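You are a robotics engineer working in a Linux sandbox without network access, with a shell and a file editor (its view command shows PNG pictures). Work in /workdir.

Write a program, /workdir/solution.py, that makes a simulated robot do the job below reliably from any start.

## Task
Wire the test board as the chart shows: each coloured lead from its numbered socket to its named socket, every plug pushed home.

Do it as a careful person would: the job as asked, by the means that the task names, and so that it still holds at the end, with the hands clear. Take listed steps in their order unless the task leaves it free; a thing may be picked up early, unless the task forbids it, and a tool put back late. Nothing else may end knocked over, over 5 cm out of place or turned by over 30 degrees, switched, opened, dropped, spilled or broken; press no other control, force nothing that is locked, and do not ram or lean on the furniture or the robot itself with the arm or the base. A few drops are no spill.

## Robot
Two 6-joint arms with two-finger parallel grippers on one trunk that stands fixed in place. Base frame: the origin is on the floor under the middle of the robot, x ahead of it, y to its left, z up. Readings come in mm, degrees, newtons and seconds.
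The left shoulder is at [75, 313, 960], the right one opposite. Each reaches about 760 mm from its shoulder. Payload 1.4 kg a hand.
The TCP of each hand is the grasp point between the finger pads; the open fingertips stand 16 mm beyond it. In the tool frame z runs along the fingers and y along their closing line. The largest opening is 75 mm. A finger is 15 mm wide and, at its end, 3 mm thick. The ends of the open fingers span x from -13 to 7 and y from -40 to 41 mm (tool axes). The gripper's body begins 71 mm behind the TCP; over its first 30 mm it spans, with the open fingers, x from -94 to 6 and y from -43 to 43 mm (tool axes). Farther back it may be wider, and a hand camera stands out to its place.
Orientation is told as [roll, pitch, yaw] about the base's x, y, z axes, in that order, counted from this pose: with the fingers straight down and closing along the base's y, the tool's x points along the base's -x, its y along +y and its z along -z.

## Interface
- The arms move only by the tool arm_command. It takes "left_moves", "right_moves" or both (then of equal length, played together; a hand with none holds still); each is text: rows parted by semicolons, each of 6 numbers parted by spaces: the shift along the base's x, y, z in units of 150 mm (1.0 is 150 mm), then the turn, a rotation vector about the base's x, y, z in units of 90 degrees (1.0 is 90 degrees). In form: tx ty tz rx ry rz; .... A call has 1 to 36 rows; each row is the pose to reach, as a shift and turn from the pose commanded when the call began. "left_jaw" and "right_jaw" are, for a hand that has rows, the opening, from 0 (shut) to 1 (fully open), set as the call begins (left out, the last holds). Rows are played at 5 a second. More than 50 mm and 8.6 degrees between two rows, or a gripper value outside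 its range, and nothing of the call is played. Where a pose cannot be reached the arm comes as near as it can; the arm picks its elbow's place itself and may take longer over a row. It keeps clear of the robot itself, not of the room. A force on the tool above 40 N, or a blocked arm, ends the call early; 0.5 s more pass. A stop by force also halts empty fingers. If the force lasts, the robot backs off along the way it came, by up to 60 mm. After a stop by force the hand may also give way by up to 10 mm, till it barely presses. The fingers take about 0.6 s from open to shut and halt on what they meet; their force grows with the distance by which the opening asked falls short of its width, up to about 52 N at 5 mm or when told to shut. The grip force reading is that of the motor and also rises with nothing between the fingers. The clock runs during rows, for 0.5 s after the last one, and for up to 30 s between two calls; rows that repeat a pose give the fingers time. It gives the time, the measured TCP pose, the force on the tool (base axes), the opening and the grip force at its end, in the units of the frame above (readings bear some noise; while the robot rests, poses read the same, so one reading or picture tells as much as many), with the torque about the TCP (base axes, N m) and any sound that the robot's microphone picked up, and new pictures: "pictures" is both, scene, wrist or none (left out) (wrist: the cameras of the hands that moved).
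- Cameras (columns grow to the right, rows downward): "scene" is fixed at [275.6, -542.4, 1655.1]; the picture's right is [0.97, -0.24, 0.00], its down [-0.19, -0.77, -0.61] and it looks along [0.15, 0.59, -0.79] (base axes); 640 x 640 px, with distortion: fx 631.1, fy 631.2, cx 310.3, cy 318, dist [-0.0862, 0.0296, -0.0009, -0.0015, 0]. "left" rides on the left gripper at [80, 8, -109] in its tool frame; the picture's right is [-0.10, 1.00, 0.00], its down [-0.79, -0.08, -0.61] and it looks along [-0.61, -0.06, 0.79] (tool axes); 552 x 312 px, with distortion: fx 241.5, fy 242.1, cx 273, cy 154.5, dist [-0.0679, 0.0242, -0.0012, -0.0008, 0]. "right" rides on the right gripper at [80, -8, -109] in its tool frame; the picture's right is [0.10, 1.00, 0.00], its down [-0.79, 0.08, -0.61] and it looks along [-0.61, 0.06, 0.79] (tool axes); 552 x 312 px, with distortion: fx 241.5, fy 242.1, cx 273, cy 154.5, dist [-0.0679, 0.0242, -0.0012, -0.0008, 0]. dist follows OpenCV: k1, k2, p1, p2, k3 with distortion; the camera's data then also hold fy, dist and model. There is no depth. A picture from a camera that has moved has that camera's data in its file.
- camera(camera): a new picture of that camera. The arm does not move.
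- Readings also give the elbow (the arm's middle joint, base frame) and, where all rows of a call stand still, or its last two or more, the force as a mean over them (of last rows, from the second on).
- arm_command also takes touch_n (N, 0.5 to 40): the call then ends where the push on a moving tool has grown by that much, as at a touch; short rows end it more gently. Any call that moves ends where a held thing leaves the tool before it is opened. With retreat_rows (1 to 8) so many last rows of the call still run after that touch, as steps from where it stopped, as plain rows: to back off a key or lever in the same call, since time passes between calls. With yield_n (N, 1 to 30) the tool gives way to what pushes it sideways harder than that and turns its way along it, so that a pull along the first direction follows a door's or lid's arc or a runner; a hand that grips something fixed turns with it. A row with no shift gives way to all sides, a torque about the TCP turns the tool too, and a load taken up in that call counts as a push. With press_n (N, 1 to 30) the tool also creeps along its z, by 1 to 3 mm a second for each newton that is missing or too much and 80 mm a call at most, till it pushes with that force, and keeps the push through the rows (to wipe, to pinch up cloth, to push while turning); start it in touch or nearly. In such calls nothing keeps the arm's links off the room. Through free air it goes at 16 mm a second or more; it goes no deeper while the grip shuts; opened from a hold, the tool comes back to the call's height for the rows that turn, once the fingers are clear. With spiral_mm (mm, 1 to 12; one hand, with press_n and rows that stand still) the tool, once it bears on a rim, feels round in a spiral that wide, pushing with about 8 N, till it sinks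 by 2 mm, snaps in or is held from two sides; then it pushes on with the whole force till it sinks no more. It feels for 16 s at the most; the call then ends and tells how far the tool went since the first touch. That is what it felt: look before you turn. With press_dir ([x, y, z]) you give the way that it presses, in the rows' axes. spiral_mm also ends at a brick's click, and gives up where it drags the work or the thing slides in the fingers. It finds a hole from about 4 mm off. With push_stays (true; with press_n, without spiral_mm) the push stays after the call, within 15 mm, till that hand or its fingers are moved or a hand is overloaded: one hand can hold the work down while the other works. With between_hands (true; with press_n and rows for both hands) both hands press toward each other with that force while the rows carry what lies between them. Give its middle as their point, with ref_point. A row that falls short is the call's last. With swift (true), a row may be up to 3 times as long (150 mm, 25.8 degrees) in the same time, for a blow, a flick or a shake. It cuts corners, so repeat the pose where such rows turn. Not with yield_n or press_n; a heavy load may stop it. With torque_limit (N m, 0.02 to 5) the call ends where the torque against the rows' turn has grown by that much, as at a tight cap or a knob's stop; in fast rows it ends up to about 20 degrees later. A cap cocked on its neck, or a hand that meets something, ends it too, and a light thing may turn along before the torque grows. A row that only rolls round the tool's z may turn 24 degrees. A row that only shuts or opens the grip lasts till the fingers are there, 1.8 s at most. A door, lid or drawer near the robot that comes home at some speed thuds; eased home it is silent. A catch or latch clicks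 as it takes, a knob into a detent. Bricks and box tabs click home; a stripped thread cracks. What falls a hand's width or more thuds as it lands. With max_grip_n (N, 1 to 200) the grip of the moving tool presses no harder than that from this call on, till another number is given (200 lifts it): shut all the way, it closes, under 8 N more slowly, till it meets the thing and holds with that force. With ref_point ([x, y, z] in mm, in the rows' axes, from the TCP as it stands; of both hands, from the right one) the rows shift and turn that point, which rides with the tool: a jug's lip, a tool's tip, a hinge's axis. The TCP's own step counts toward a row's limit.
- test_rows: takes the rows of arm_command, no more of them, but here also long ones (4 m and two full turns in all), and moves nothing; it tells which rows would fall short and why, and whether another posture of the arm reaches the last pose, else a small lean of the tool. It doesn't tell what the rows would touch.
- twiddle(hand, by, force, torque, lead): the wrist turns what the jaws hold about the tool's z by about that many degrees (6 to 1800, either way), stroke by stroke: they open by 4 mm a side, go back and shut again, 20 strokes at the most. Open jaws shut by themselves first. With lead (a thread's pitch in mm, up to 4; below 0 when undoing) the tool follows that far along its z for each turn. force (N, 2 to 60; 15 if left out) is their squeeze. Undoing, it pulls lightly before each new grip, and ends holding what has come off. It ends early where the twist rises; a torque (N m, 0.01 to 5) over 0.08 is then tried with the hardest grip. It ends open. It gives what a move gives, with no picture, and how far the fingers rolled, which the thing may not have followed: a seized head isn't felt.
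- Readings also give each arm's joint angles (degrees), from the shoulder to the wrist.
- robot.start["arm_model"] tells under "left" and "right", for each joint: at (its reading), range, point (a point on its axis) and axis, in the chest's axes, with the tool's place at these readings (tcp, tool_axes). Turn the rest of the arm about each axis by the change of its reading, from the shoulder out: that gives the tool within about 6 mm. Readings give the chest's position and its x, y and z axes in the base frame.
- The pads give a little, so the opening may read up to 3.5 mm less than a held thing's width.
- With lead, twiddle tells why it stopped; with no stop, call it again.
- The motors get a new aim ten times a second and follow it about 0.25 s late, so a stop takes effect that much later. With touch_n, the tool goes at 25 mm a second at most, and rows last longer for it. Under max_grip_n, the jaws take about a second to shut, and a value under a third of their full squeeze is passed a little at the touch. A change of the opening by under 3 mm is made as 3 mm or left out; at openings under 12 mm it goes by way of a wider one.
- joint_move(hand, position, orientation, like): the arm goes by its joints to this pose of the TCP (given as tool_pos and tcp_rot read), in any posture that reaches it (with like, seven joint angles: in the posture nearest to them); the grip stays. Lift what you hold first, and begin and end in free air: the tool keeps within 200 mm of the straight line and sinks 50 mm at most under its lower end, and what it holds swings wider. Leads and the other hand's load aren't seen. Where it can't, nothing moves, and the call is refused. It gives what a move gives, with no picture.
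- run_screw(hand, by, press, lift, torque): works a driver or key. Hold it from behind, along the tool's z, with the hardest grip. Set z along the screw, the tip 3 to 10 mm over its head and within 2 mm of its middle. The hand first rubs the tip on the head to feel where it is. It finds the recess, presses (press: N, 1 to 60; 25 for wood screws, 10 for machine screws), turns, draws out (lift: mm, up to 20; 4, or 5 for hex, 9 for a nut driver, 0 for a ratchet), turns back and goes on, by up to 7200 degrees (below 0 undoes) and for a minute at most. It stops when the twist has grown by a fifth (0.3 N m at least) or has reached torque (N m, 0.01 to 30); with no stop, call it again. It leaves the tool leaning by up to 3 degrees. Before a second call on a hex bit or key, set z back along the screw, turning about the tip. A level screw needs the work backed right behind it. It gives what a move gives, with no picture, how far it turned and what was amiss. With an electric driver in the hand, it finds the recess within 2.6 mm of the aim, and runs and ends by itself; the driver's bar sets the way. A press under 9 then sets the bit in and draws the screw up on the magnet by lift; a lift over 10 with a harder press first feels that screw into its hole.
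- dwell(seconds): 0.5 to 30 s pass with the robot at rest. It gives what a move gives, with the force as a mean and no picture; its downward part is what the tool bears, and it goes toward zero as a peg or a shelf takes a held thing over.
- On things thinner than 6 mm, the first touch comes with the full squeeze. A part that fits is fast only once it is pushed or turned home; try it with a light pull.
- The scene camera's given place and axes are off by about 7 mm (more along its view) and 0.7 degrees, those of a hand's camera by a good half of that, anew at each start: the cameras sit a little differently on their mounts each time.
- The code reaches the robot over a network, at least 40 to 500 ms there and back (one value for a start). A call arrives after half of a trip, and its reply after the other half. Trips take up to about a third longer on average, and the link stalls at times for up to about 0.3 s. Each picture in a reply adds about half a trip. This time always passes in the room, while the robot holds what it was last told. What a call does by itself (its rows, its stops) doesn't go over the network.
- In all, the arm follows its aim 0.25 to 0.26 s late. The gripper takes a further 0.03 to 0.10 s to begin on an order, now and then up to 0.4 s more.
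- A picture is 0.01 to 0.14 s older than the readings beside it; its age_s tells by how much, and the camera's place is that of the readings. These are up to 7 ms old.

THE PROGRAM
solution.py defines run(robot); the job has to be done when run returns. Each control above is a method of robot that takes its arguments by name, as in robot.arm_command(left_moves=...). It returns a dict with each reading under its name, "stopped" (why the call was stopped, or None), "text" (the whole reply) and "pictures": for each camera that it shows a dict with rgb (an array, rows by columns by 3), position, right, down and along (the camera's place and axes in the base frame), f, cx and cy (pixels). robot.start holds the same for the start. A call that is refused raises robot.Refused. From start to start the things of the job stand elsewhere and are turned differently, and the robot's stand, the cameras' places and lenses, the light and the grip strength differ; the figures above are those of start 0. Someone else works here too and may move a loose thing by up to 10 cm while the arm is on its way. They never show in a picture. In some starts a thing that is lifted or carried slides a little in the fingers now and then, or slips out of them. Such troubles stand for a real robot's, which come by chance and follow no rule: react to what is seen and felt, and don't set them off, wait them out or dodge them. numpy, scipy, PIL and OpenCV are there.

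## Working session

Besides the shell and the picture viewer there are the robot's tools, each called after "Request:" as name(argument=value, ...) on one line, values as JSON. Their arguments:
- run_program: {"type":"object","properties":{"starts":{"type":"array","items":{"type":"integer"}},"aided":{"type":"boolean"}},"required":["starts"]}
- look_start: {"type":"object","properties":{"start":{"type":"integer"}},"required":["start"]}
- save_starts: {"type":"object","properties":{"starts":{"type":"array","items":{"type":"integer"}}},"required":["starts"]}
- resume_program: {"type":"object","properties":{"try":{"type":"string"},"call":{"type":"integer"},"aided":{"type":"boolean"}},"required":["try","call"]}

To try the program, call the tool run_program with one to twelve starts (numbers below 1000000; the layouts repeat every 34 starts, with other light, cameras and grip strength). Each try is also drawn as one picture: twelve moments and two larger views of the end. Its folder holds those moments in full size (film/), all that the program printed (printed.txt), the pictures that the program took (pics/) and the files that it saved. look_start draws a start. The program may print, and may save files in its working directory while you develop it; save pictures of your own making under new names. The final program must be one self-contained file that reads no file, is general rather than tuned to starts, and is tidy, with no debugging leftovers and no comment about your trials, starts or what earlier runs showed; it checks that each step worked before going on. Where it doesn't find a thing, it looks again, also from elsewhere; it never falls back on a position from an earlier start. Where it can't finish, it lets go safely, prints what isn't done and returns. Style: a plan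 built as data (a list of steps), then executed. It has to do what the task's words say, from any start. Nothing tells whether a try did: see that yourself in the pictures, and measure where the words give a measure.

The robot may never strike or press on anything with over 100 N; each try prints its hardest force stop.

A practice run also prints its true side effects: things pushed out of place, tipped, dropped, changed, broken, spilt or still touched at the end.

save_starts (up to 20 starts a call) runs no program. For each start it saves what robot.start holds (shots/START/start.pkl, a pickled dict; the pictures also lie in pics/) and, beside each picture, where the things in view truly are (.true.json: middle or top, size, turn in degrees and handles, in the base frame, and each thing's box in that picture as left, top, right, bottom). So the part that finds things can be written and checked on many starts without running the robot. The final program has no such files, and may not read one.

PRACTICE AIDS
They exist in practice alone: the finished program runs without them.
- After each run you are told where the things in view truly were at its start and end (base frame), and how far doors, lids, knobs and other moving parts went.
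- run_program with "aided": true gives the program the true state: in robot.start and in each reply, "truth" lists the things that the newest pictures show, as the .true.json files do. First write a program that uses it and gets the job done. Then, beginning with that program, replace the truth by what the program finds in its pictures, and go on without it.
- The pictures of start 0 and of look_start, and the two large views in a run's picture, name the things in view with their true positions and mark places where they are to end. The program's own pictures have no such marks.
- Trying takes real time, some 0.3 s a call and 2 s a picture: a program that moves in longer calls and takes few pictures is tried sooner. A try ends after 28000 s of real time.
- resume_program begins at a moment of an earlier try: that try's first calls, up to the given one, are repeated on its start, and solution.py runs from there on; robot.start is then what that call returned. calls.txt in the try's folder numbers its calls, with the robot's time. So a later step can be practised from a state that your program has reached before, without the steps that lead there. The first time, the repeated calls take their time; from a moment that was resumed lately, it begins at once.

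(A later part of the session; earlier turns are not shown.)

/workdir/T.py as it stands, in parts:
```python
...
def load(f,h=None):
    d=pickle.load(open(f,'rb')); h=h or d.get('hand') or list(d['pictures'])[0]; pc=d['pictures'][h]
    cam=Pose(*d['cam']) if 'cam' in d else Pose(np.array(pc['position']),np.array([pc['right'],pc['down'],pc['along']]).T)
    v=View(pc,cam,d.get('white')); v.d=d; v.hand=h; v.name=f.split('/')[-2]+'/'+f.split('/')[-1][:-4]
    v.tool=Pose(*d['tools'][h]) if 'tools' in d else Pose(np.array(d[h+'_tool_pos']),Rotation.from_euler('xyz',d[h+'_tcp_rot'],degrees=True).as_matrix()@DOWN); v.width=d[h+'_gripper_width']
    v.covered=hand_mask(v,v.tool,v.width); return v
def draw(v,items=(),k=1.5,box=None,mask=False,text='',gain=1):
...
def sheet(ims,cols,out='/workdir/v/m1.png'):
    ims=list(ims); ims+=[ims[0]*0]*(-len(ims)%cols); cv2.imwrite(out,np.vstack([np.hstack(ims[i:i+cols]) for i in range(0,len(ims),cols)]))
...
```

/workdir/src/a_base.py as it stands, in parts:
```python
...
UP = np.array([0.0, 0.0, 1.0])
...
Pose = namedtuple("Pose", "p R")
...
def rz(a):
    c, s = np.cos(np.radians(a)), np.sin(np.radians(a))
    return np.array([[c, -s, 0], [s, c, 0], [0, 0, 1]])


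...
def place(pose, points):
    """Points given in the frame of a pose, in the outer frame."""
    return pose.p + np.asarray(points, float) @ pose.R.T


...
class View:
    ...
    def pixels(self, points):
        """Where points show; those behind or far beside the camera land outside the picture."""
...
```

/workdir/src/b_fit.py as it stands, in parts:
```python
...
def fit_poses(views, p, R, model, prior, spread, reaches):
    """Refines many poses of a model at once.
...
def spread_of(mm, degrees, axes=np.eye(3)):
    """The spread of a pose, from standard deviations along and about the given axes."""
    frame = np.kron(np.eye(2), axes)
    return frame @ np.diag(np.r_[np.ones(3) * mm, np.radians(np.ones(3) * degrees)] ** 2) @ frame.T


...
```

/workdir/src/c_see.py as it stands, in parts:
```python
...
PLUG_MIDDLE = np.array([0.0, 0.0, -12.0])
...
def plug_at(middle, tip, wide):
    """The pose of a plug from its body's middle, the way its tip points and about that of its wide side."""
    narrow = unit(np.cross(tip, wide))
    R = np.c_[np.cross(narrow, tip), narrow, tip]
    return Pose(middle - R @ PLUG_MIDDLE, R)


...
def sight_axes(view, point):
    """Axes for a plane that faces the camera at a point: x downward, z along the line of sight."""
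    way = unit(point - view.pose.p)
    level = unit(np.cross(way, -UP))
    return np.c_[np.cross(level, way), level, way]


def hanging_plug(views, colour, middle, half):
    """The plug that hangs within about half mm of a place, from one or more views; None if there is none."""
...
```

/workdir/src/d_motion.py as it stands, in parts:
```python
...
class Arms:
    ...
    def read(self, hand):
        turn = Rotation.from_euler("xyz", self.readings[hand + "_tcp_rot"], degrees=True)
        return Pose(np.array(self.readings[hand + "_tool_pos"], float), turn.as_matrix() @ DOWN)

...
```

```bash
cd /workdir; cat src/f_job.py
```

```text
# ---------------------------------------------------------------- the job's state

BOARD_BOX = ((WOOD[0, 0], WOOD[0, 1], -15.0), (WOOD[1, 0], WOOD[1, 1], 55.0))
TETHER = 205.0  # how far apart the two ends of a lead may be held without pulling
WIDTHS = {"rough": (12.0, 21.0), "cable": (0.6, 5.5), "body": (14.3, 16.3)}  # the opening in each grip


class Job:
    """The bench as it was found, and how far the lead in hand has got."""

    def __init__(self, arms):
        self.arms = arms
        self.board = self.chart = self.leads = None
        self.views = []  # pictures of the table
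        self.grips = {}  # for each hand that holds the lead: "rough", "cable" or "body"
        self.tails = {}  # for each such hand: the way that the cable leaves it, in the tool's frame
        self.held = None  # where the plug sits in the plugging hand
        self.seated = set()

    def set_board(self, board):
        self.board = board
        self.arms.boxes["board"] = (board, *BOARD_BOX)

    def set_chart(self, chart):
        self.chart = chart
        self.arms.boxes["chart"] = (chart, *CHART_CARD)

    def board_in(self, view):
        """The board as a picture shows it, which takes out what is left of that arm's errors."""
        seen, support = fit_board(view, self.board, 2.5)
        if support < 60:
            raise Failed("the board is not where it was")
        return seen

    def holds(self, hand):
        low, high = WIDTHS[self.grips[hand]]
        return low < self.arms.width(hand) < high

    def check_grips(self):
        for hand in self.grips:
            if not self.holds(hand):
                raise Failed(f"the lead has slipped out of the {hand} hand")

    def move(self, goals, **options):
        if not self.arms.move(goals, **options):
            raise Failed("a move was stopped")
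        self.check_grips()

    def let_go(self, hand, width=40.0):
        self.grips.pop(hand, None)
        self.arms.arm[hand].hanging = 0.0
        self.arms.grip(hand, width)


def backed(pose, by):
    return shifted(pose, -by * pose.R[:, 2])


def turned(pose, angle, about):
    """A pose swung about the vertical through a point."""
    return Pose(about + rz(angle) @ (pose.p - about), rz(angle) @ pose.R)


def facing(hand, point, turn, tilt, roll=0.0):
    """A tool pose at a point, its fingers turned by turn from straight away from the shoulder, toward the other arm."""
    return Pose(np.array(point, float), pointing(heading(point - shoulder(hand)) - SIDE[hand] * turn, tilt) @ rz(roll))


# ---------------------------------------------------------------- picking a lead off the table

def table_view(job, hand, target, distance):
    view = look_down(job.arms, hand, np.r_[target[:2], TABLE_Z], distance)
    return without_fixtures(job, view)


def without_fixtures(job, view):
    view.cover_box(job.board, BOARD_BOX[0], np.r_[BOARD_BOX[1][:2], 20])
    view.cover_box(job.chart, CHART_CARD[0], np.r_[0, CHART_CARD[1][1:]])
    return view


def scan_table(job):
    """Takes pictures of the table on both sides of the board."""
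    job.views = []
    for hand in HANDS:
        for x in (-130, 20, 170):
            job.views.append(table_view(job, hand, place(job.board, [x, SIDE[hand] * 250, 0]), 300))
        job.arms.travel({hand: HOME[hand]})


def table_grasps(hand, plug):
    """Ways to take a lying plug by its body, the best first; fingers that point along the plug let the cable hang free."""
    middle, tip = place(plug, PLUG_MIDDLE), heading(plug.R[:, 2])
    ways = itertools.product((0, 180), (0, 12, -12, 24, -24, 35, -35, 42, -42), (25, 15, 33, 5, 40, 46))
    for flip, skew, tilt in sorted(ways, key=lambda way: way[0] / 4 + abs(way[1]) + abs(way[2] - 25) / 2):
        R = pointing(tip + flip + skew, tilt)
        low = (R @ [4.5, 0, 16])[2]
        p = middle - R @ [-1, 0, 11]
        yield Pose(np.r_[p[:2], middle[2] - 4.5 - low], R)


def side_of(job, point):
    return "left" if point[1] > job.board.p[1] else "right"


def plan_pick(job, plugs):
    """The hand, the plug that it is to take, and its poses above that plug and on it."""
    hand = side_of(job, plugs[0].p)
    ways = [(plug, grasp) for row in zip(*(table_grasps(hand, plug) for plug in plugs)) for plug, grasp in zip(plugs, row)]
    on, above = job.arms.best(([{hand: grasp}, {hand: shifted(backed(grasp, 45), 25 * UP)}] for _, grasp in ways),
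                              enough=16, table=20, board=15)
    return hand, next(plug for plug, grasp in ways if grasp is on[hand]), above[hand], on[hand]


def find_lying(job, colour):
    """The plugs of a lead on the table, as they lie now."""
    for view in sorted(job.views, key=lambda view: dist(view.pose.p, job.board.p)):
        for plug in lying_plugs(view, colour, place(job.board, [30, 0, 0]), (330, 480))[:1]:
            near = table_view(job, side_of(job, plug.pose.p), plug.pose.p, 240)
            plugs = lying_plugs(near, colour, plug.pose.p, (150, 150))
            if plugs:
                return [plug.pose for plug in plugs[:2]]
    raise Failed(f"the {colour} lead was not found")


def pick_up(job, lead):
    arms = job.arms
    hand, plug, above, on = plan_pick(job, find_lying(job, lead.colour))
    arms.grip(hand, 34.0, rows=1)
    arms.travel({hand: above})
    view = arms.look(hand)
    closer = fit_plug([view], [shifted(plug, [x, y, 0]) for x in (-4, 0, 4) for y in (-4, 0, 4)], spread_of([3, 3, 1.5], 3))
    if not looks_like(view, closer.pose, lead.colour):
        raise Failed(f"the {lead.colour} lead is not where it was seen")
    if closer.support > 30:
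        on = shifted(on, place(closer.pose, PLUG_MIDDLE) - place(plug, PLUG_MIDDLE))
    job.move({hand: shifted(on, 18 * UP)}, step=25, rest=2)
    arms.settle(hand, shifted(on, 18 * UP), 1.5, 2)
    job.move({hand: shifted(arms.aim(hand), -18 * UP)}, step=10, rest=2)
    arms.settle(hand, on, 1.5, 1)
    arms.grip(hand, 0.0, 30, 6)
    job.grips[hand], job.tails[hand] = "rough", -plug.R[:, 2] @ on.R
    job.check_grips()
    job.move({hand: shifted(backed(on, 30), 50 * UP)}, step=15)
    job.move(*arms.best([{hand: facing(hand, np.r_[on.p[:2] + part * (shoulder(hand) - on.p)[:2], 1090.0], 0, tilt)}]
                        for part in (0, 0.1, 0.2, -0.2, 0.3) for tilt in (45, 60, 75)), step=25)
    arms.arm[hand].hanging = LEAD_LENGTH


# ---------------------------------------------------------------- taking a hanging end

LEAD_LENGTH, STUB_LENGTH = 350.0, 46.0  # from the middle of a plug to the other, and to where its cable is held
STAGE_Z = 1290.0
STUB, STUB_GRIP = np.array([0.0, 0.0, -58.0]), np.array([-3.0, 0.0, 4.0])  # the cable above a plug, and its place in the fingers
NECK, NECK_GRIP = np.array([0.0, 0.0, -18.0]), np.array([-3.0, 0.0, 10.0])  # likewise for the plug's body
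SLANT = 50.0  # between the fingers and the plug as it goes in
HANDOVER_TURN = 135.0  # between the two hands when one gives a plug to the other


def stage(job):
    """Where the lead is hung from: between the arms, high over the front of the board."""
    return np.array([np.clip(job.board.p[0] - 30, 370, 420), np.clip(job.board.p[1], -30, 30), STAGE_Z])


def askew(hand, pose):
    """A figure for how far a hand is turned from pointing a little toward the other arm."""
    return (wrap(heading(pose.R[:, 2]) - heading(pose.p - shoulder(hand)) + SIDE[hand] * 15) / 10) ** 2


def hanging_grasps(hand, plug, part):
    """Tool poses that take a hanging plug by its body, or by the cable above it, each with a figure for how awkward it is."""
    for flip in (0, 180):
        if part == "body":
            yield compose(Pose(place(plug, NECK), plug.R @ rz(flip)), inverse(held_at(SLANT, NECK_GRIP))), 0.0
        else:
            for more in (0, 12, -12):
                R = plug.R @ rz(flip + SIDE[hand] * (HANDOVER_TURN + more))
                yield compose(Pose(place(plug, STUB), R), inverse(held_at(78, STUB_GRIP))), abs(more)


def face_hanging(job, hand, middle, yaws, back):
    """Turns a hand's camera on a place in the air, along one of these headings; gives that heading."""
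    poses = (Pose(middle - R @ [-3, 0, back], R) for tilt in (70, 80, 58) for yaw in yaws for R in [pointing(yaw, tilt)])
    goal = job.arms.best([{hand: pose}] for pose in poses)[0]
    job.arms.travel(goal, step=30)
    job.check_grips()
    return heading(goal[hand].R[:, 2])


def still_plug(job, hand, colour, middle, half):
    """Watches a hanging plug until it has stopped swinging; gives the last picture and the plug, or None for it."""
    sights = []
    for count in range(14):
        view = job.arms.look(hand)
        plug = hanging_plug([view], colour, middle, half)
        if not plug:
            break
        sights.append(unit(place(plug.pose, PLUG_MIDDLE) - view.pose.p))
        if count % 2 == 0:
            time.sleep(job.arms.chance.uniform(0, 0.4))
        elif dist(*sights[-2:]) * dist(plug.pose.p, view.pose.p) < 1.2:
            break
        else:
            job.arms.wait(5.0)
    return view, plug


def find_hanging(job, hand, colour, middle, half, yaw):
    """Finds a hanging plug from two sides; the hand ends facing it about along yaw."""
    turns = -SIDE[hand] * np.array([35, -35, 25, -25, 50, -50])
    for attempt in range(3):
        first_yaw = face_hanging(job, hand, middle, yaw + np.roll(turns, -attempt), 60 + half)
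        first, plug = still_plug(job, hand, colour, middle, half)
        if plug:
            near = place(plug.pose, PLUG_MIDDLE)
            face_hanging(job, hand, near, [yaw + turn for turn in (0, 10, -10, 20, -20, 35, -35) if abs(wrap(yaw + turn - first_yaw)) > 20], 65)
            plug = hanging_plug([first, job.arms.look(hand)], colour, near, 25)
        if plug:
            return plug.pose
        half += 20
    raise Failed("the hanging plug was not found")


def line_up(job, hand, colour, part, middle, half, yaw):
    """Has the other hand turn its hanging end until this one can take it; gives the plug and the pose to take it in."""
    arms, giver = job.arms, OTHER[hand]
    for _ in range(4):
        plug = find_hanging(job, hand, colour, middle, half, yaw)
        top, hanging = arms.aim(giver), arms.arm[giver].hanging
        options = []
        for swing in range(-120, 121, 10):
            for grasp, cost in hanging_grasps(hand, turned(plug, swing, top.p), part):
                lifted = turned(top, swing, top.p)
                options.append((cost + askew(hand, grasp) + askew(giver, lifted) + abs(swing) / 4 + 25 * (swing != 0), lifted, grasp))
        arms.arm[giver].hanging = 0.0
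        poses = arms.best(([{giver: lifted, hand: backed(grasp, by)} for by in (0, 60)]
                           for _, lifted, grasp in sorted(options, key=lambda option: option[0])), hands=12)[0]
        arms.arm[giver].hanging = hanging
        swing = np.degrees(rotvec(poses[giver].R @ top.R.T)[2])
        if abs(swing) < 1:
            return plug, poses[hand]
        middle, half = place(turned(plug, swing, top.p), PLUG_MIDDLE), 30
        yaw = heading(poses[hand].R[:, 2])
        arms.travel({giver: poses[giver], hand: backed(poses[hand], 90)}, step=25)
    raise Failed("the hanging plug would not turn the right way")


def catch(job, hand, colour, part, middle, half, yaw=None):
    """Takes the end that hangs from the other hand, by the wide side of the plug's body or by the cable above it."""
    arms, giver = job.arms, OTHER[hand]
    hanging = arms.arm[giver].hanging
    yaw = heading(middle - shoulder(hand)) if yaw is None else yaw
    arms.grip(hand, 40.0, rows=1)
    for _ in range(4):
        plug, grasp = line_up(job, hand, colour, part, middle, half, yaw)
        arms.travel({hand: backed(grasp, 60)}, step=30)
        arms.arm[giver].hanging = 0.0
        job.move({hand: backed(grasp, 28)}, step=20, rest=3)
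        view = arms.look(hand)
        spread = spread_of([4, 4, 0.5], 4, sight_axes(view, plug.p))
        closer = fit_plug([view], [shifted(plug, view.pose.R @ [a, b, 0]) for a in (-3, 0, 3) for b in (-3, 0, 3)], spread)
        if closer.support > 20:
            grasp, plug = compose(compose(closer.pose, inverse(plug)), grasp), closer.pose
        job.move({hand: shifted(grasp, arms.aim(hand).p - arms.pose(hand).p)}, step=10, rest=2)
        arms.settle(hand, grasp, 1.5, 1)
        arms.grip(hand, 0.0, 30, 8)
        job.grips[hand], job.tails[hand] = part, -plug.R[:, 2] @ grasp.R
        if job.holds(hand):
            if part == "body":
                seen = compose(inverse(arms.pose(hand)), plug)
                job.held = held_at(slant_of(seen), seen.p * [1, 0, 1])
            return
        job.let_go(hand)
        job.move({hand: backed(grasp, 60)}, step=20)
        arms.arm[giver].hanging = hanging
        middle, half, yaw = place(plug, PLUG_MIDDLE), 30, heading(grasp.R[:, 2])
    raise Failed("the hanging plug could not be taken")


def bend(job, hand, pose, way):
    """How far the cable has to bend, from a hand at this pose, to run a given way."""
    return np.degrees(np.arccos(np.clip(pose.R @ job.tails[hand] @ unit(way), -1, 1)))


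def easy_on_cable(job, hand, point, toward, last):
    """Poses of a hand at a point, first those that are near its last one and in which its cable leaves straight for toward."""
    options, before = [], joints(hand, last)[0]
    rolls = (0,) if job.grips[hand] == "cable" else range(-180, 180, 20)
    for turn, tilt, roll in itertools.product(range(-60, 61, 20), (50, 65, 80, 95, 110), rolls):
        pose = facing(hand, point, turn, tilt, roll)
        q, excess = joints(hand, pose)
        if not excess and job.arms.arm[hand].room(pose) > 7:
            ease = bend(job, hand, pose, toward - point) if len(rolls) > 1 else abs(tilt - 80) + abs(turn) / 2
            options.append((ease + dist(q, before) / 3, pose))
    return [pose for _, pose in sorted(options, key=lambda option: option[0])]


def swap_ends(job, rising, sinking, top):
    """Turns the lead end over end between the hands, stretched out so that it can't wind round them; gives its drop."""
    arms = job.arms
    length = LEAD_LENGTH - STUB_LENGTH * (job.grips[rising] == "cable")
    centre, poses = top - length / 2 * UP, {hand: arms.aim(hand) for hand in HANDS}
    for angle in (45, 90, 135, 180):
        arm = rx(SIDE[rising] * angle) @ -UP * (length - 90) / 2
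        ends = {rising: centre + arm if angle < 180 else top, sinking: centre - arm}
        ups = easy_on_cable(job, rising, ends[rising], ends[sinking], poses[rising])
        drop = length - 70 * (bend(job, rising, ups[0], -UP) / 180) ** 1.5 if ups else length
        if angle == 180:
            ends[sinking] = top + [0, SIDE[sinking] * 25, 20 - drop]
        lows = easy_on_cable(job, sinking, ends[sinking], ends[rising], poses[sinking])
        pairs = sorted(itertools.product(range(len(ups[:25])), range(len(lows[:25]))), key=sum)
        poses = arms.best([{rising: ups[i], sinking: lows[j]}] for i, j in pairs)[0]
        arms.travel(poses, apart=(150, length - 30), step=30)
        job.check_grips()
    return drop


def hang_lead(job, holder):
    """Lets the lead hang from one hand, and gives where its other end hangs.

    The other hand lets go of that end about where it will hang, so that it neither swings nor kinks.
    """
    arms, other, top = job.arms, OTHER[holder], stage(job)
    if other in job.grips:
        drop = swap_ends(job, holder, other, top)
        job.let_go(other, 50)
        job.move({other: backed(arms.aim(other), 45)}, step=25)
    else:
        ups = easy_on_cable(job, holder, top, top - UP, facing(holder, top, 0, 80))
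        up = arms.best([{holder: turned(pose, swing, top), other: HOME[other]} for swing in (0, 30, -30)] for pose in ups)[0][holder]
        drop = LEAD_LENGTH - STUB_LENGTH * (job.grips[holder] == "cable") - 70 * (bend(job, holder, up, -UP) / 180) ** 1.5
        arms.travel({holder: up}, step=30)
    arms.arm[holder].hanging = drop
    job.check_grips()
    return top - drop * UP


def share_ends(job, lead, hand):
    """Gets one plug's body into the plugging hand and the cable by the other plug into the other hand."""
    wanted = {hand: "body", OTHER[hand]: "cable"}
    while job.grips != wanted:
        holder = max(job.grips, key=lambda side: job.grips[side] == wanted[side])
        catch(job, OTHER[holder], lead.colour, wanted[OTHER[holder]], hang_lead(job, holder), 60)


def hand_over(job, lead, hand):
    """The plugging hand takes the second plug from the other one."""
    arms, giver = job.arms, OTHER[hand]
    anchor = mouth(lead.named) - BOOT_END * UP
    points = [np.array([x, anchor[1] + SIDE[giver] * y, z]) for z in (200, 175) for x in (-30, 0, -60, 40) for y in (40, 0, 80, 120, 160)]
    options = []
    for point, turn in itertools.product([point for point in points if dist(point, anchor) < TETHER + 5], (15, 0, 30, -15)):
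        pose = facing(giver, place(job.board, point), turn, 78)
        grasp = Pose(pose.p - 40 * UP, pointing(heading(pose.R[:, 2]) + SIDE[giver] * HANDOVER_TURN, SLANT))
        options.append([{giver: pose, hand: backed(grasp, by)} for by in (100, 0)])
    poses = arms.best(options, hands=20)[0]
    arms.travel({hand: backed(poses[hand], 40)}, board=40)
    arms.travel({giver: poses[giver]}, step=25)
    arms.arm[giver].hanging = 70.0
    catch(job, hand, lead.colour, "body", poses[giver].p - STUB_LENGTH * UP, 30, heading(poses[hand].R[:, 2]))
    job.let_go(giver)
    job.move({giver: backed(arms.aim(giver), 70)}, step=20)
    arms.travel({giver: HOME[giver]})


# ---------------------------------------------------------------- plugging in

UPRIGHT = np.array([[0.0, 1.0, 0.0], [1.0, 0.0, 0.0], [0.0, 0.0, -1.0]])  # a seated plug's axes in the board's frame
TIP_LENGTH = TIP_END[2]


def pressing(hand, pose, force):
    """The aim that makes the soft joints put this force on the fingertips without giving way."""
    q = joints(hand, pose)[0]
    tool, axes, places = forward(hand, q)
    torque = (axes * np.cross(place(tool, [-6, 0, 12]) - places, force)).sum(1) / 1000
    return forward(hand, q + np.degrees(torque / JOINT_STIFFNESS))[0]


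def tool_for(board, tip, held):
    """The tool pose that has the held plug upright, the end of its tip at this point of the board."""
    return compose(compose(board, Pose(tip + TIP_LENGTH * UP, UPRIGHT)), inverse(held))


def carry(job, hand, poses):
    """Takes the plugging hand to the first of its poses; the other, if it holds the lead, stays within reach of them all."""
    arms, helper, goals = job.arms, OTHER[hand], {hand: poses[0]}
    if helper in job.grips:
        middle = np.mean([pose.p for pose in poses], 0)
        points = [np.r_[middle[:2] + [x, SIDE[helper] * y], BOARD_Z + z]
                  for z in (195, 175, 150) for y in (100, 120, 145) for x in (-30, 0, -60, 25)]
        goals[helper] = arms.best(([{helper: facing(helper, point, turn, tilt), hand: pose} for pose in poses]
                                   for point in points if max(dist(point, pose.p) for pose in poses) < TETHER
                                   for tilt in (78, 65) for turn in (20, 40, 0)), board=100)[0][helper]
    arms.travel(goals, apart=(0.0, TETHER + 30 if helper in job.grips else np.inf), step=25, board=30)
    job.check_grips()


def watch(job, hand, **doubts):
    """Looks at the held plug and at the board; gives the board."""
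    view = job.arms.look(hand)
    board = job.board_in(view)
    plug = held_plug(view, job.arms.pose(hand), job.held, **doubts)
    if plug.support < 15:
        raise Failed("the plug is not where it was in the fingers")
    job.held = plug.pose
    return board


def on_board(job, hand, board):
    return compose(inverse(board), compose(job.arms.pose(hand), job.held))


def plug_in(job, hand, socket):
    """Finds the socket's opening with the tip, pushes the plug home and lets go of it."""
    arms, hole, board = job.arms, mouth(socket), job.board
    carry(job, hand, [tool_for(board, hole + z * UP, job.held) for z in (35, -TIP_LENGTH)])
    for attempt, miss in enumerate((0.0, 0.0, 2.0, -2.0, 4.0, -4.0)):
        job.move({hand: tool_for(board, hole + 8 * UP, job.held)}, step=12, rest=2)
        board = watch(job, hand, across=1.5 if attempt == 0 else 0.4)
        for height in (4.0, 1.5):
            goal = tool_for(board, hole + [miss, 0, height], job.held)
            arms.settle(hand, goal, 0.0, 1)
        aim = shifted(arms.aim(hand), (goal.p - arms.pose(hand).p) * [1, 1, 0] - 5.5 * UP)
        rub = [(0, 0), (0, 0), (1, 0), (2, 0), (2, 0), (0, 1), (-2, 0), (-3, 0), (-3, 0), (0, -1), (2, 0), (0, 0), (0, 0), (0, 0)]
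        arms.play({hand: [pressing(hand, aim, board.R @ [x, y, -2.0]) for x, y in rub]})
        board = job.board_in(arms.look(hand))
        tip = place(on_board(job, hand, board), TIP_LENGTH * UP) - hole
        if tip[2] < -1.5 and dist(tip[:2]) < 3.5:
            break
        job.move({hand: shifted(arms.pose(hand), 9 * UP)}, step=10)
    else:
        raise Failed("the plug did not find its socket")
    aim = shifted(arms.pose(hand), -9 * UP)
    for force in (10, 15, 19, 23, 27, 31, 35):
        job.move({hand: pressing(hand, aim, -force * UP)}, step=15, rest=3)
        if "snap" in arms.readings["text"]:
            break
    else:
        raise Failed("the plug did not snap home")
    job.move({hand: pressing(hand, arms.pose(hand), -3 * UP)}, step=20, rest=2)
    job.let_go(hand, 28.0)
    job.seated.add(socket)
    job.move({hand: backed(arms.aim(hand), 60)}, step=15)
```

```bash
cd /workdir; ls runs/027_start0 runs/027_start2; ./L 027_start0 30 '.' 200
```

```text
runs/027_start0:
calls.txt
film
film.png
job0044.pkl
job0056.pkl
log.txt
pics
printed.txt
solution.py
v001.pkl
v002.pkl
v003.pkl
v004.pkl
v005.pkl
v006.pkl
v007.pkl
v008.pkl
v009.pkl
v010.pkl
v011.pkl
v012.pkl
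v013.pkl
v014.pkl
v015.pkl
v016.pkl
v017.pkl
v018.pkl
v019.pkl
v020.pkl
v021.pkl
v022.pkl
v023.pkl
v024.pkl
v025.pkl
v026.pkl
v027.pkl
v028.pkl
v029.pkl
v030.pkl
v031.pkl

runs/027_start2:
calls.txt
film
film.png
job0044.pkl
job0055.pkl
log.txt
pics
printed.txt
solution.py
v001.pkl
v002.pkl
v003.pkl
v004.pkl
v005.pkl
v006.pkl
v007.pkl
v008.pkl
v009.pkl
v010.pkl
v011.pkl
v012.pkl
v013.pkl
v014.pkl
v015.pkl
v016.pkl
v017.pkl
v018.pkl
v019.pkl
v020.pkl
v021.pkl
v022.pkl
v023.pkl
v024.pkl
v025.pkl
v026.pkl
v027.pkl
v028.pkl
v029.pkl
v030.pkl
v031.pkl
v032.pkl
v033.pkl
v034.pkl
v035.pkl
v036.pkl
v037.pkl
v038.pkl
v039.pkl
v040.pkl
v041.pkl
v042.pkl
v043.pkl
v044.pkl
v045.pkl
v046.pkl
v047.pkl
v048.pkl
v049.pkl
v050.pkl
v051.pkl
v052.pkl
v053.pkl
v054.pkl
v055.pkl
mv r t 195.4 [418 7.1 1250.5] [13.8 -75.6 28.4] err [-0.7 -3.5 -12.1] F [4 2.7 2.6] w 2.7  
mv l t 195.4 [446.2 -22.7 1010.5] [-36.3 37.7 57.3] err [0.2 -3.3 7.4] F [-4.1 2.6 0.7] w 15.1  
mv r t 198.1 [419.1 30 1291.7] [3.1 -80.3 39.5] err [-0.9 -0 1.7] F [-2.5 -3.29 -4.96] w 2.7  
mv l t 198.1 [420.6 54.1 1073.6] [-0.6 64.4 85.5] err [0.6 -0.9 -1.3] F [-5.12 -0.37 -1.45] w 15.1  
mv l t 200.5 [420.4 54.5 1073.3] [-0.3 64.4 85.6] err [0.4 -0.5 -1.5] F [-4.35 -0.86 -1.24] w 50.2  
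mv l t 201.9 [423.1 93.8 1093.6] [-0.5 64.7 85.4] err [0.1 -1.9 -0.2] F [-6.5 -1.4 -2.1] w 50.2  
mv l t 203.1 [423.2 94 1094] [-0.4 64.8 85.4] err [0.2 -1.7 0.2] F [-0.17 -0.2 0.57] w 40.2  
mv l t 211.4 [383.8 138.2 1092.2] [-1.6 -69.8 -70] err [-0.7 0 -0.8] F [3.22 -0.28 2.19] w 40.2  
look l 26 [green [431 26 1038] 155 19 green [424 33 1248] 20 7]
hanging_plug 0.1s 1 exp [420 30 1054.8] 93.14 [429.9 29.6 1038.2] wide -28.8 lean 18.82
look l 27 [green [431 26 1038] 155 19 green [424 33 1248] 20 7]
hanging_plug 0.2s 1 exp [420 30 1054.8] 89.88 [429.7 30.1 1038.2] wide -28.53 lean 18.8
mv l t 215.8 [380 67.3 1058.5] [1.1 -70 -38.2] err [-0.1 -0.1 0.9] F [-0.29 0.19 1.74] w 40.2  
look l 28 [green [431 26 1037] 155 19 green [424 33 1248] 20 7]
hanging_plug 0.3s 2 exp [429.7 30.1 1038.2] 97.12 [429.4 30 1039] wide -26.36 lean 19.02
mv r t 220.1 [420.1 29.3 1290.2] [1.5 -80 80.4] err [0.1 -0.7 0.2] F [-2.8 -0.9 -3.34] w 2.7  
mv l t 220.1 [413.4 131.6 1082.3] [-23.2 -64 -54.8] err [0.8 2.1 0.3] F [-3.85 -1.27 -2.41] w 40.2  
mv l t 222.7 [367.9 96.7 1065.9] [-0 -69.7 -46.3] err [0.2 -0.9 -1.1] F [1.26 -0.08 0.8] w 40.2  
look l 29 [green [430 34 1036] -166 19 green [420 35 1247] 59 6]
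hanging_plug 0.1s 1 exp [427.2 36 1039] 98.44 [427.8 37 1037.4] wide 64.97 lean 17.4
look l 30 [green [430 34 1036] -166 19 green [420 35 1247] 59 6]
hanging_plug 0.1s 1 exp [427.2 36 1039] 102.74 [428 36.9 1037.5] wide 64.78 lean 17.4
mv l t 227.3 [419.6 99.3 1058] [0.8 -70.1 -81.4] err [1.4 1.1 1.1] F [-2.64 -0.77 -0.67] w 40.2  
look l 31 [green [430 34 1036] -166 19 green [420 35 1247] 59 6]
hanging_plug 0.3s 2 exp [428 36.9 1037.5] 97.61 [428.8 36.8 1036.2] wide 79.4 lean 12.46
FAILED green,left
share_endsjob,lead,h; keepjob,shared
catchjob OTHER[holder] lead.colour wanted[OTHER[holder]] hang_leadjob holder 60
arms.travel{hand: backedgrasp 60} step=30
<run_path>.Failed: a pose is out of reach
```

View /workdir/start0/pics/000_scene.png

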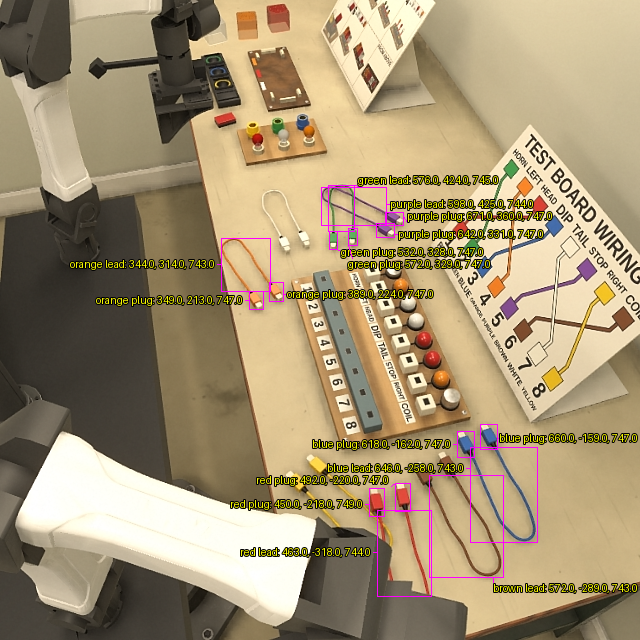

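```bash
cd /workdir; grep -E 'look l|hanging_plug|fit_plug' runs/027_start2/log.txt | sed -E "s/\.0([],) ])/\1/g; s/, / /g; s/ plug.//g; s/[()']//g; s/^ +//" | tail -n 66 | cut -c1-120 | head -50
cat > t.py <<'E'
exec(open('T.py').read())
ims=[]
for n in range(23,47):
    v=load(f'runs/027_start2/v{n:03d}.pkl')
    tr=[t for t in v.d['truth'] if t['name']=='red plug']
    if not tr: continue
    t=min(tr,key=lambda t:t['centre'][2]); u=v.pixels(np.array(t['centre'])).astype(int)
    ims.append(draw(v,k=3,box=(u[0]-35,u[1]-45,u[0]+35,u[1]+45)))
sheet(ims[:16],8)
E
python3 t.py
```

```text
look l 23 [red [366 38 936] 134 4 red [372 33 1294] -44 174]
hanging_plug 0.2s 1 exp [370 30 940.3] 71.01 [368.7 40.8 935.6] wide -5.95 lean 4.89
look l 24 [red [366 38 936] 134 4 red [372 33 1294] -44 174]
hanging_plug 0.3s 2 exp [368.7 40.8 935.6] 63.79 [368.8 47.1 937.8] wide -43.5 lean 3.66
look l 25 [red [366 38 936] 134 4 red [365 35 1296] -4 174]
hanging_plug 0.2s 1 exp [358.1 42.3 937.8] 65.85 [371.1 41.6 937.1] wide -46.32 lean 2.62
look l 26 [red [366 38 936] 134 4 red [365 35 1296] -4 174]
hanging_plug 0.2s 1 exp [358.1 42.3 937.8] 62.6 [370 42.5 937.4] wide -68.02 lean 1.58
look l 27 [red [363 36 937] 174 4 red [365 35 1296] -4 174]
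hanging_plug 0.3s 2 exp [370 42.5 937.4] 58.23 [366 48.3 937.5] wide -87.9 lean 3.11
look l 28 [red [363 36 937] 174 4 red [373 34 1295] -43 175]
hanging_plug 0.1s 1 exp [378.7 46.6 937.5] 64.75 [365.9 38.5 937.7] wide -2.04 lean 1.44
look l 29 [red [363 36 937] 174 4 red [373 34 1295] -43 175]
hanging_plug 0.1s 1 exp [378.7 46.6 937.5] 66.85 [365.9 38.5 937.7] wide -1.98 lean 1.46
look l 30 [red [363 36 937] 174 4 red [373 34 1295] -43 175]
hanging_plug 0.3s 2 exp [365.9 38.5 937.7] 64.29 [363.2 45.7 939.1] wide -10.74 lean 8.92
look l 31 [red [363 36 937] 174 4 red [373 34 1295] -43 175]
fit_plug 0.0s 44.67 [365 44.9 939.3]
look l 32 [red [365 32 936] 135 2 red [373 34 1295] -43 175]
hanging_plug 0.1s 1 exp [365 44.9 939.3] 66.35 [369.4 37.5 936.9] wide -46.35 lean 2.63
look l 33 [red [365 32 936] 135 2 red [373 34 1295] -43 175]
hanging_plug 0.1s 1 exp [365 44.9 939.3] 70.29 [369.7 37.5 937] wide 6.03 lean 2.89
look l 34 [red [365 32 936] 135 2 red [373 34 1295] -43 175]
hanging_plug 0.2s 2 exp [369.7 37.5 937] 58.88 [367.1 44.6 936] wide -82.68 lean 9.54
look l 35 [red [370 34 937] 115 3 red [376 29 1296] -63 175]
hanging_plug 0.1s 1 exp [372.3 44.7 936] 67.5 [372.7 40.5 938.6] wide -59.58 lean 3.02
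look l 36 [red [370 34 937] 115 3 red [376 29 1296] -63 175]
hanging_plug 0.1s 1 exp [372.3 44.7 936] 71.12 [372.8 40.4 938.7] wide -59.75 lean 2.84
look l 37 [red [370 34 937] 115 3 red [376 29 1296] -63 175]
hanging_plug 0.3s 2 exp [372.8 40.4 938.7] 73.38 [369.8 42.3 939.8] wide -62.49 lean 7.22
look l 38 [red [362 34 937] 174 3 red [364 36 1296] -4 174]
hanging_plug 0.1s 1 exp [359.2 36 939.8] 64.98 [366.4 36.4 938] wide -2.13 lean 1.18
look l 39 [red [362 34 937] 174 3 red [364 36 1296] -4 174]
hanging_plug 0.1s 1 exp [359.2 36 939.8] 67.86 [366.3 36.4 938] wide -1.44 lean 1.09
look l 40 [red [362 34 937] 174 3 red [364 36 1296] -4 174]
hanging_plug 0.2s 2 exp [366.3 36.4 938] 64.6 [364.2 40.4 937.9] wide -88.36 lean 1.6
look l 41 [red [362 34 937] 174 3 red [365 36 1296] -4 174]
fit_plug 0.0s 55.47 [364.9 42.5 939.1]
look l 42 [red [362 33 936] 174 3 red [365 36 1296] -4 174]
hanging_plug 0.1s 1 exp [364.9 42.5 939.1] 68.93 [366.2 37.5 938.3] wide -85.08 lean 2.8
look l 43 [red [362 33 936] 174 3 red [365 36 1296] -4 174]
hanging_plug 0.2s 1 exp [364.9 42.5 939.1] 68.91 [365.8 38.1 938.4] wide -84.25 lean 2.84
look l 44 [red [362 33 936] 174 3 red [365 36 1296] -4 174]
hanging_plug 0.3s 2 exp [365.8 38.1 938.4] 67.1 [365 40.8 939.5] wide 0.9 lean 5.3
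look l 45 [red [362 33 936] 174 3 red [365 36 1296] -4 174]
fit_plug 0.0s 44.05 [363.6 40 937.8]
look l 46 [red [358 28 936] 175 3 red [365 36 1295] -4 174]
hanging_plug 0.1s 1 exp [363.6 40 937.8] 68.29 [362.9 32.6 937.5] wide 0.47 lean 1.75
look l 47 [red [358 28 936] 175 3 red [365 36 1295] -4 174]
hanging_plug 0.1s 1 exp [363.6 40 937.8] 66.04 [363 32.2 937.5] wide 0.24 lean 1.82
```

View /workdir/v/m1.png

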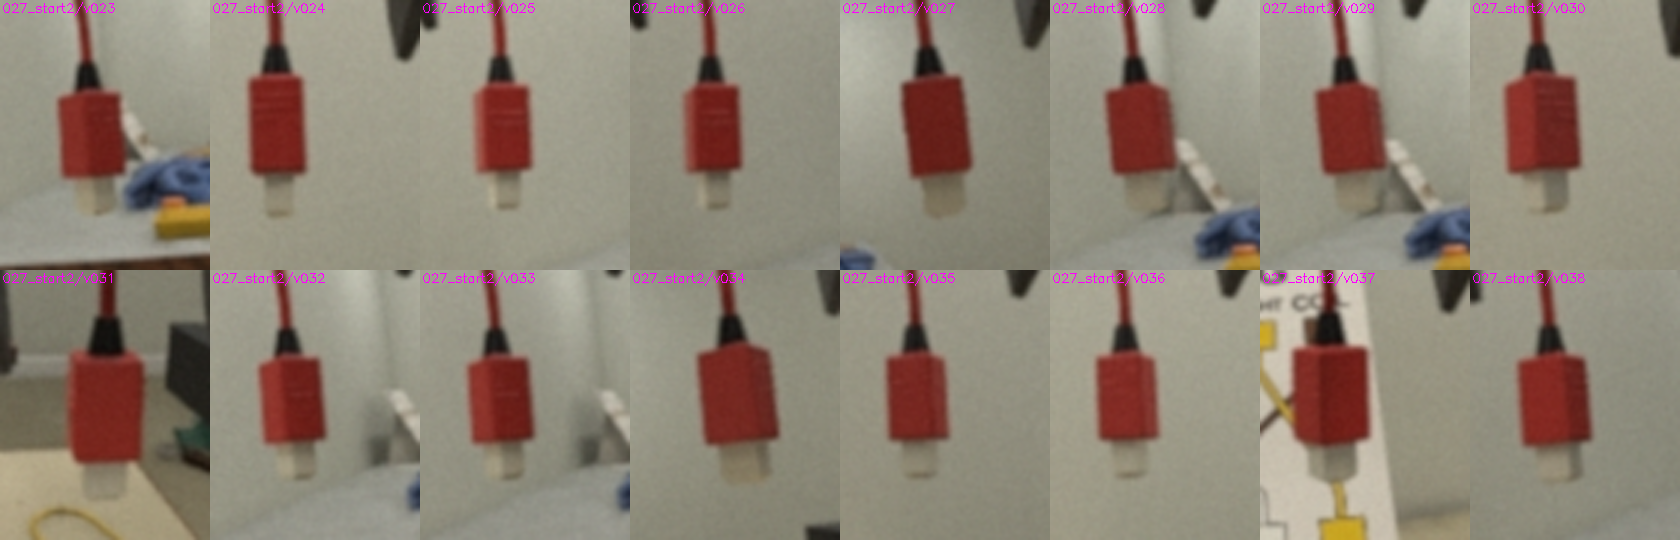

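```bash
cd /workdir; cat > t.py <<'E'
exec(open('T.py').read())
ims=[]
for n,true in ((23,134),(24,134),(27,174),(30,174),(34,135),(37,115),(40,174),(44,174)):
    v=load(f'runs/027_start2/v{n:03d}.pkl')
    t=min([t for t in v.d['truth'] if t['name']=='red plug'],key=lambda t:t['centre'][2]); c=np.array(t['centre'],float)+[1,5,1]
    pl=hanging_plug([v],'red',c,30).pose; m=place(pl,PLUG_MIDDLE)
    ax=sight_axes(v,m); m=m+ax[:,2]*((c-m)@ax[:,2])
    st=[plug_at(m,-UP,rz(true+r)[:,0]) for r in range(0,180,15)]
    p,R=np.array([s.p for s in st]),np.array([s.R for s in st])
    sp=spread_of([4,4,1],[1,5,5],ax)
    p,R,s=fit_poses([v],p,R,plug_model,Pose(p,R),sp,(4,3,2,2,1.5,1.5))
    print(n,s.round(0))
    u=v.pixels(m).astype(int)
    for k in (0,6): ims.append(draw(v,[(plug_model,Pose(p[k],R[k]))],k=4,box=(u[0]-25,u[1]-32,u[0]+25,u[1]+40)))
sheet(ims,8)
E
python3 t.py
```

```text
23 [68. 63. 70. 74. 46. 64. 64. 65. 67. 60. 42. 68.]
24 [55. 61. 44. 37. 33. 38. 43. 50. 35. 35. 38. 49.]
27 [56. 57. 42. 40. 51. 63. 43. 63. 50. 40. 43. 58.]
30 [71. 65. 63. 67. 50. 66. 63. 64. 67. 65. 41. 64.]
34 [64. 63. 38. 62. 61. 61. 62. 51. 25. 53. 62. 61.]
37 [83. 80. 75. 65. 45. 69. 79. 79. 78. 72. 50. 81.]
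40 [53. 52. 43. 45. 57. 59. 47. 60. 49. 44. 48. 63.]
44 [76. 68. 64. 59. 55. 56. 54. 64. 63. 57. 52. 56.]
```

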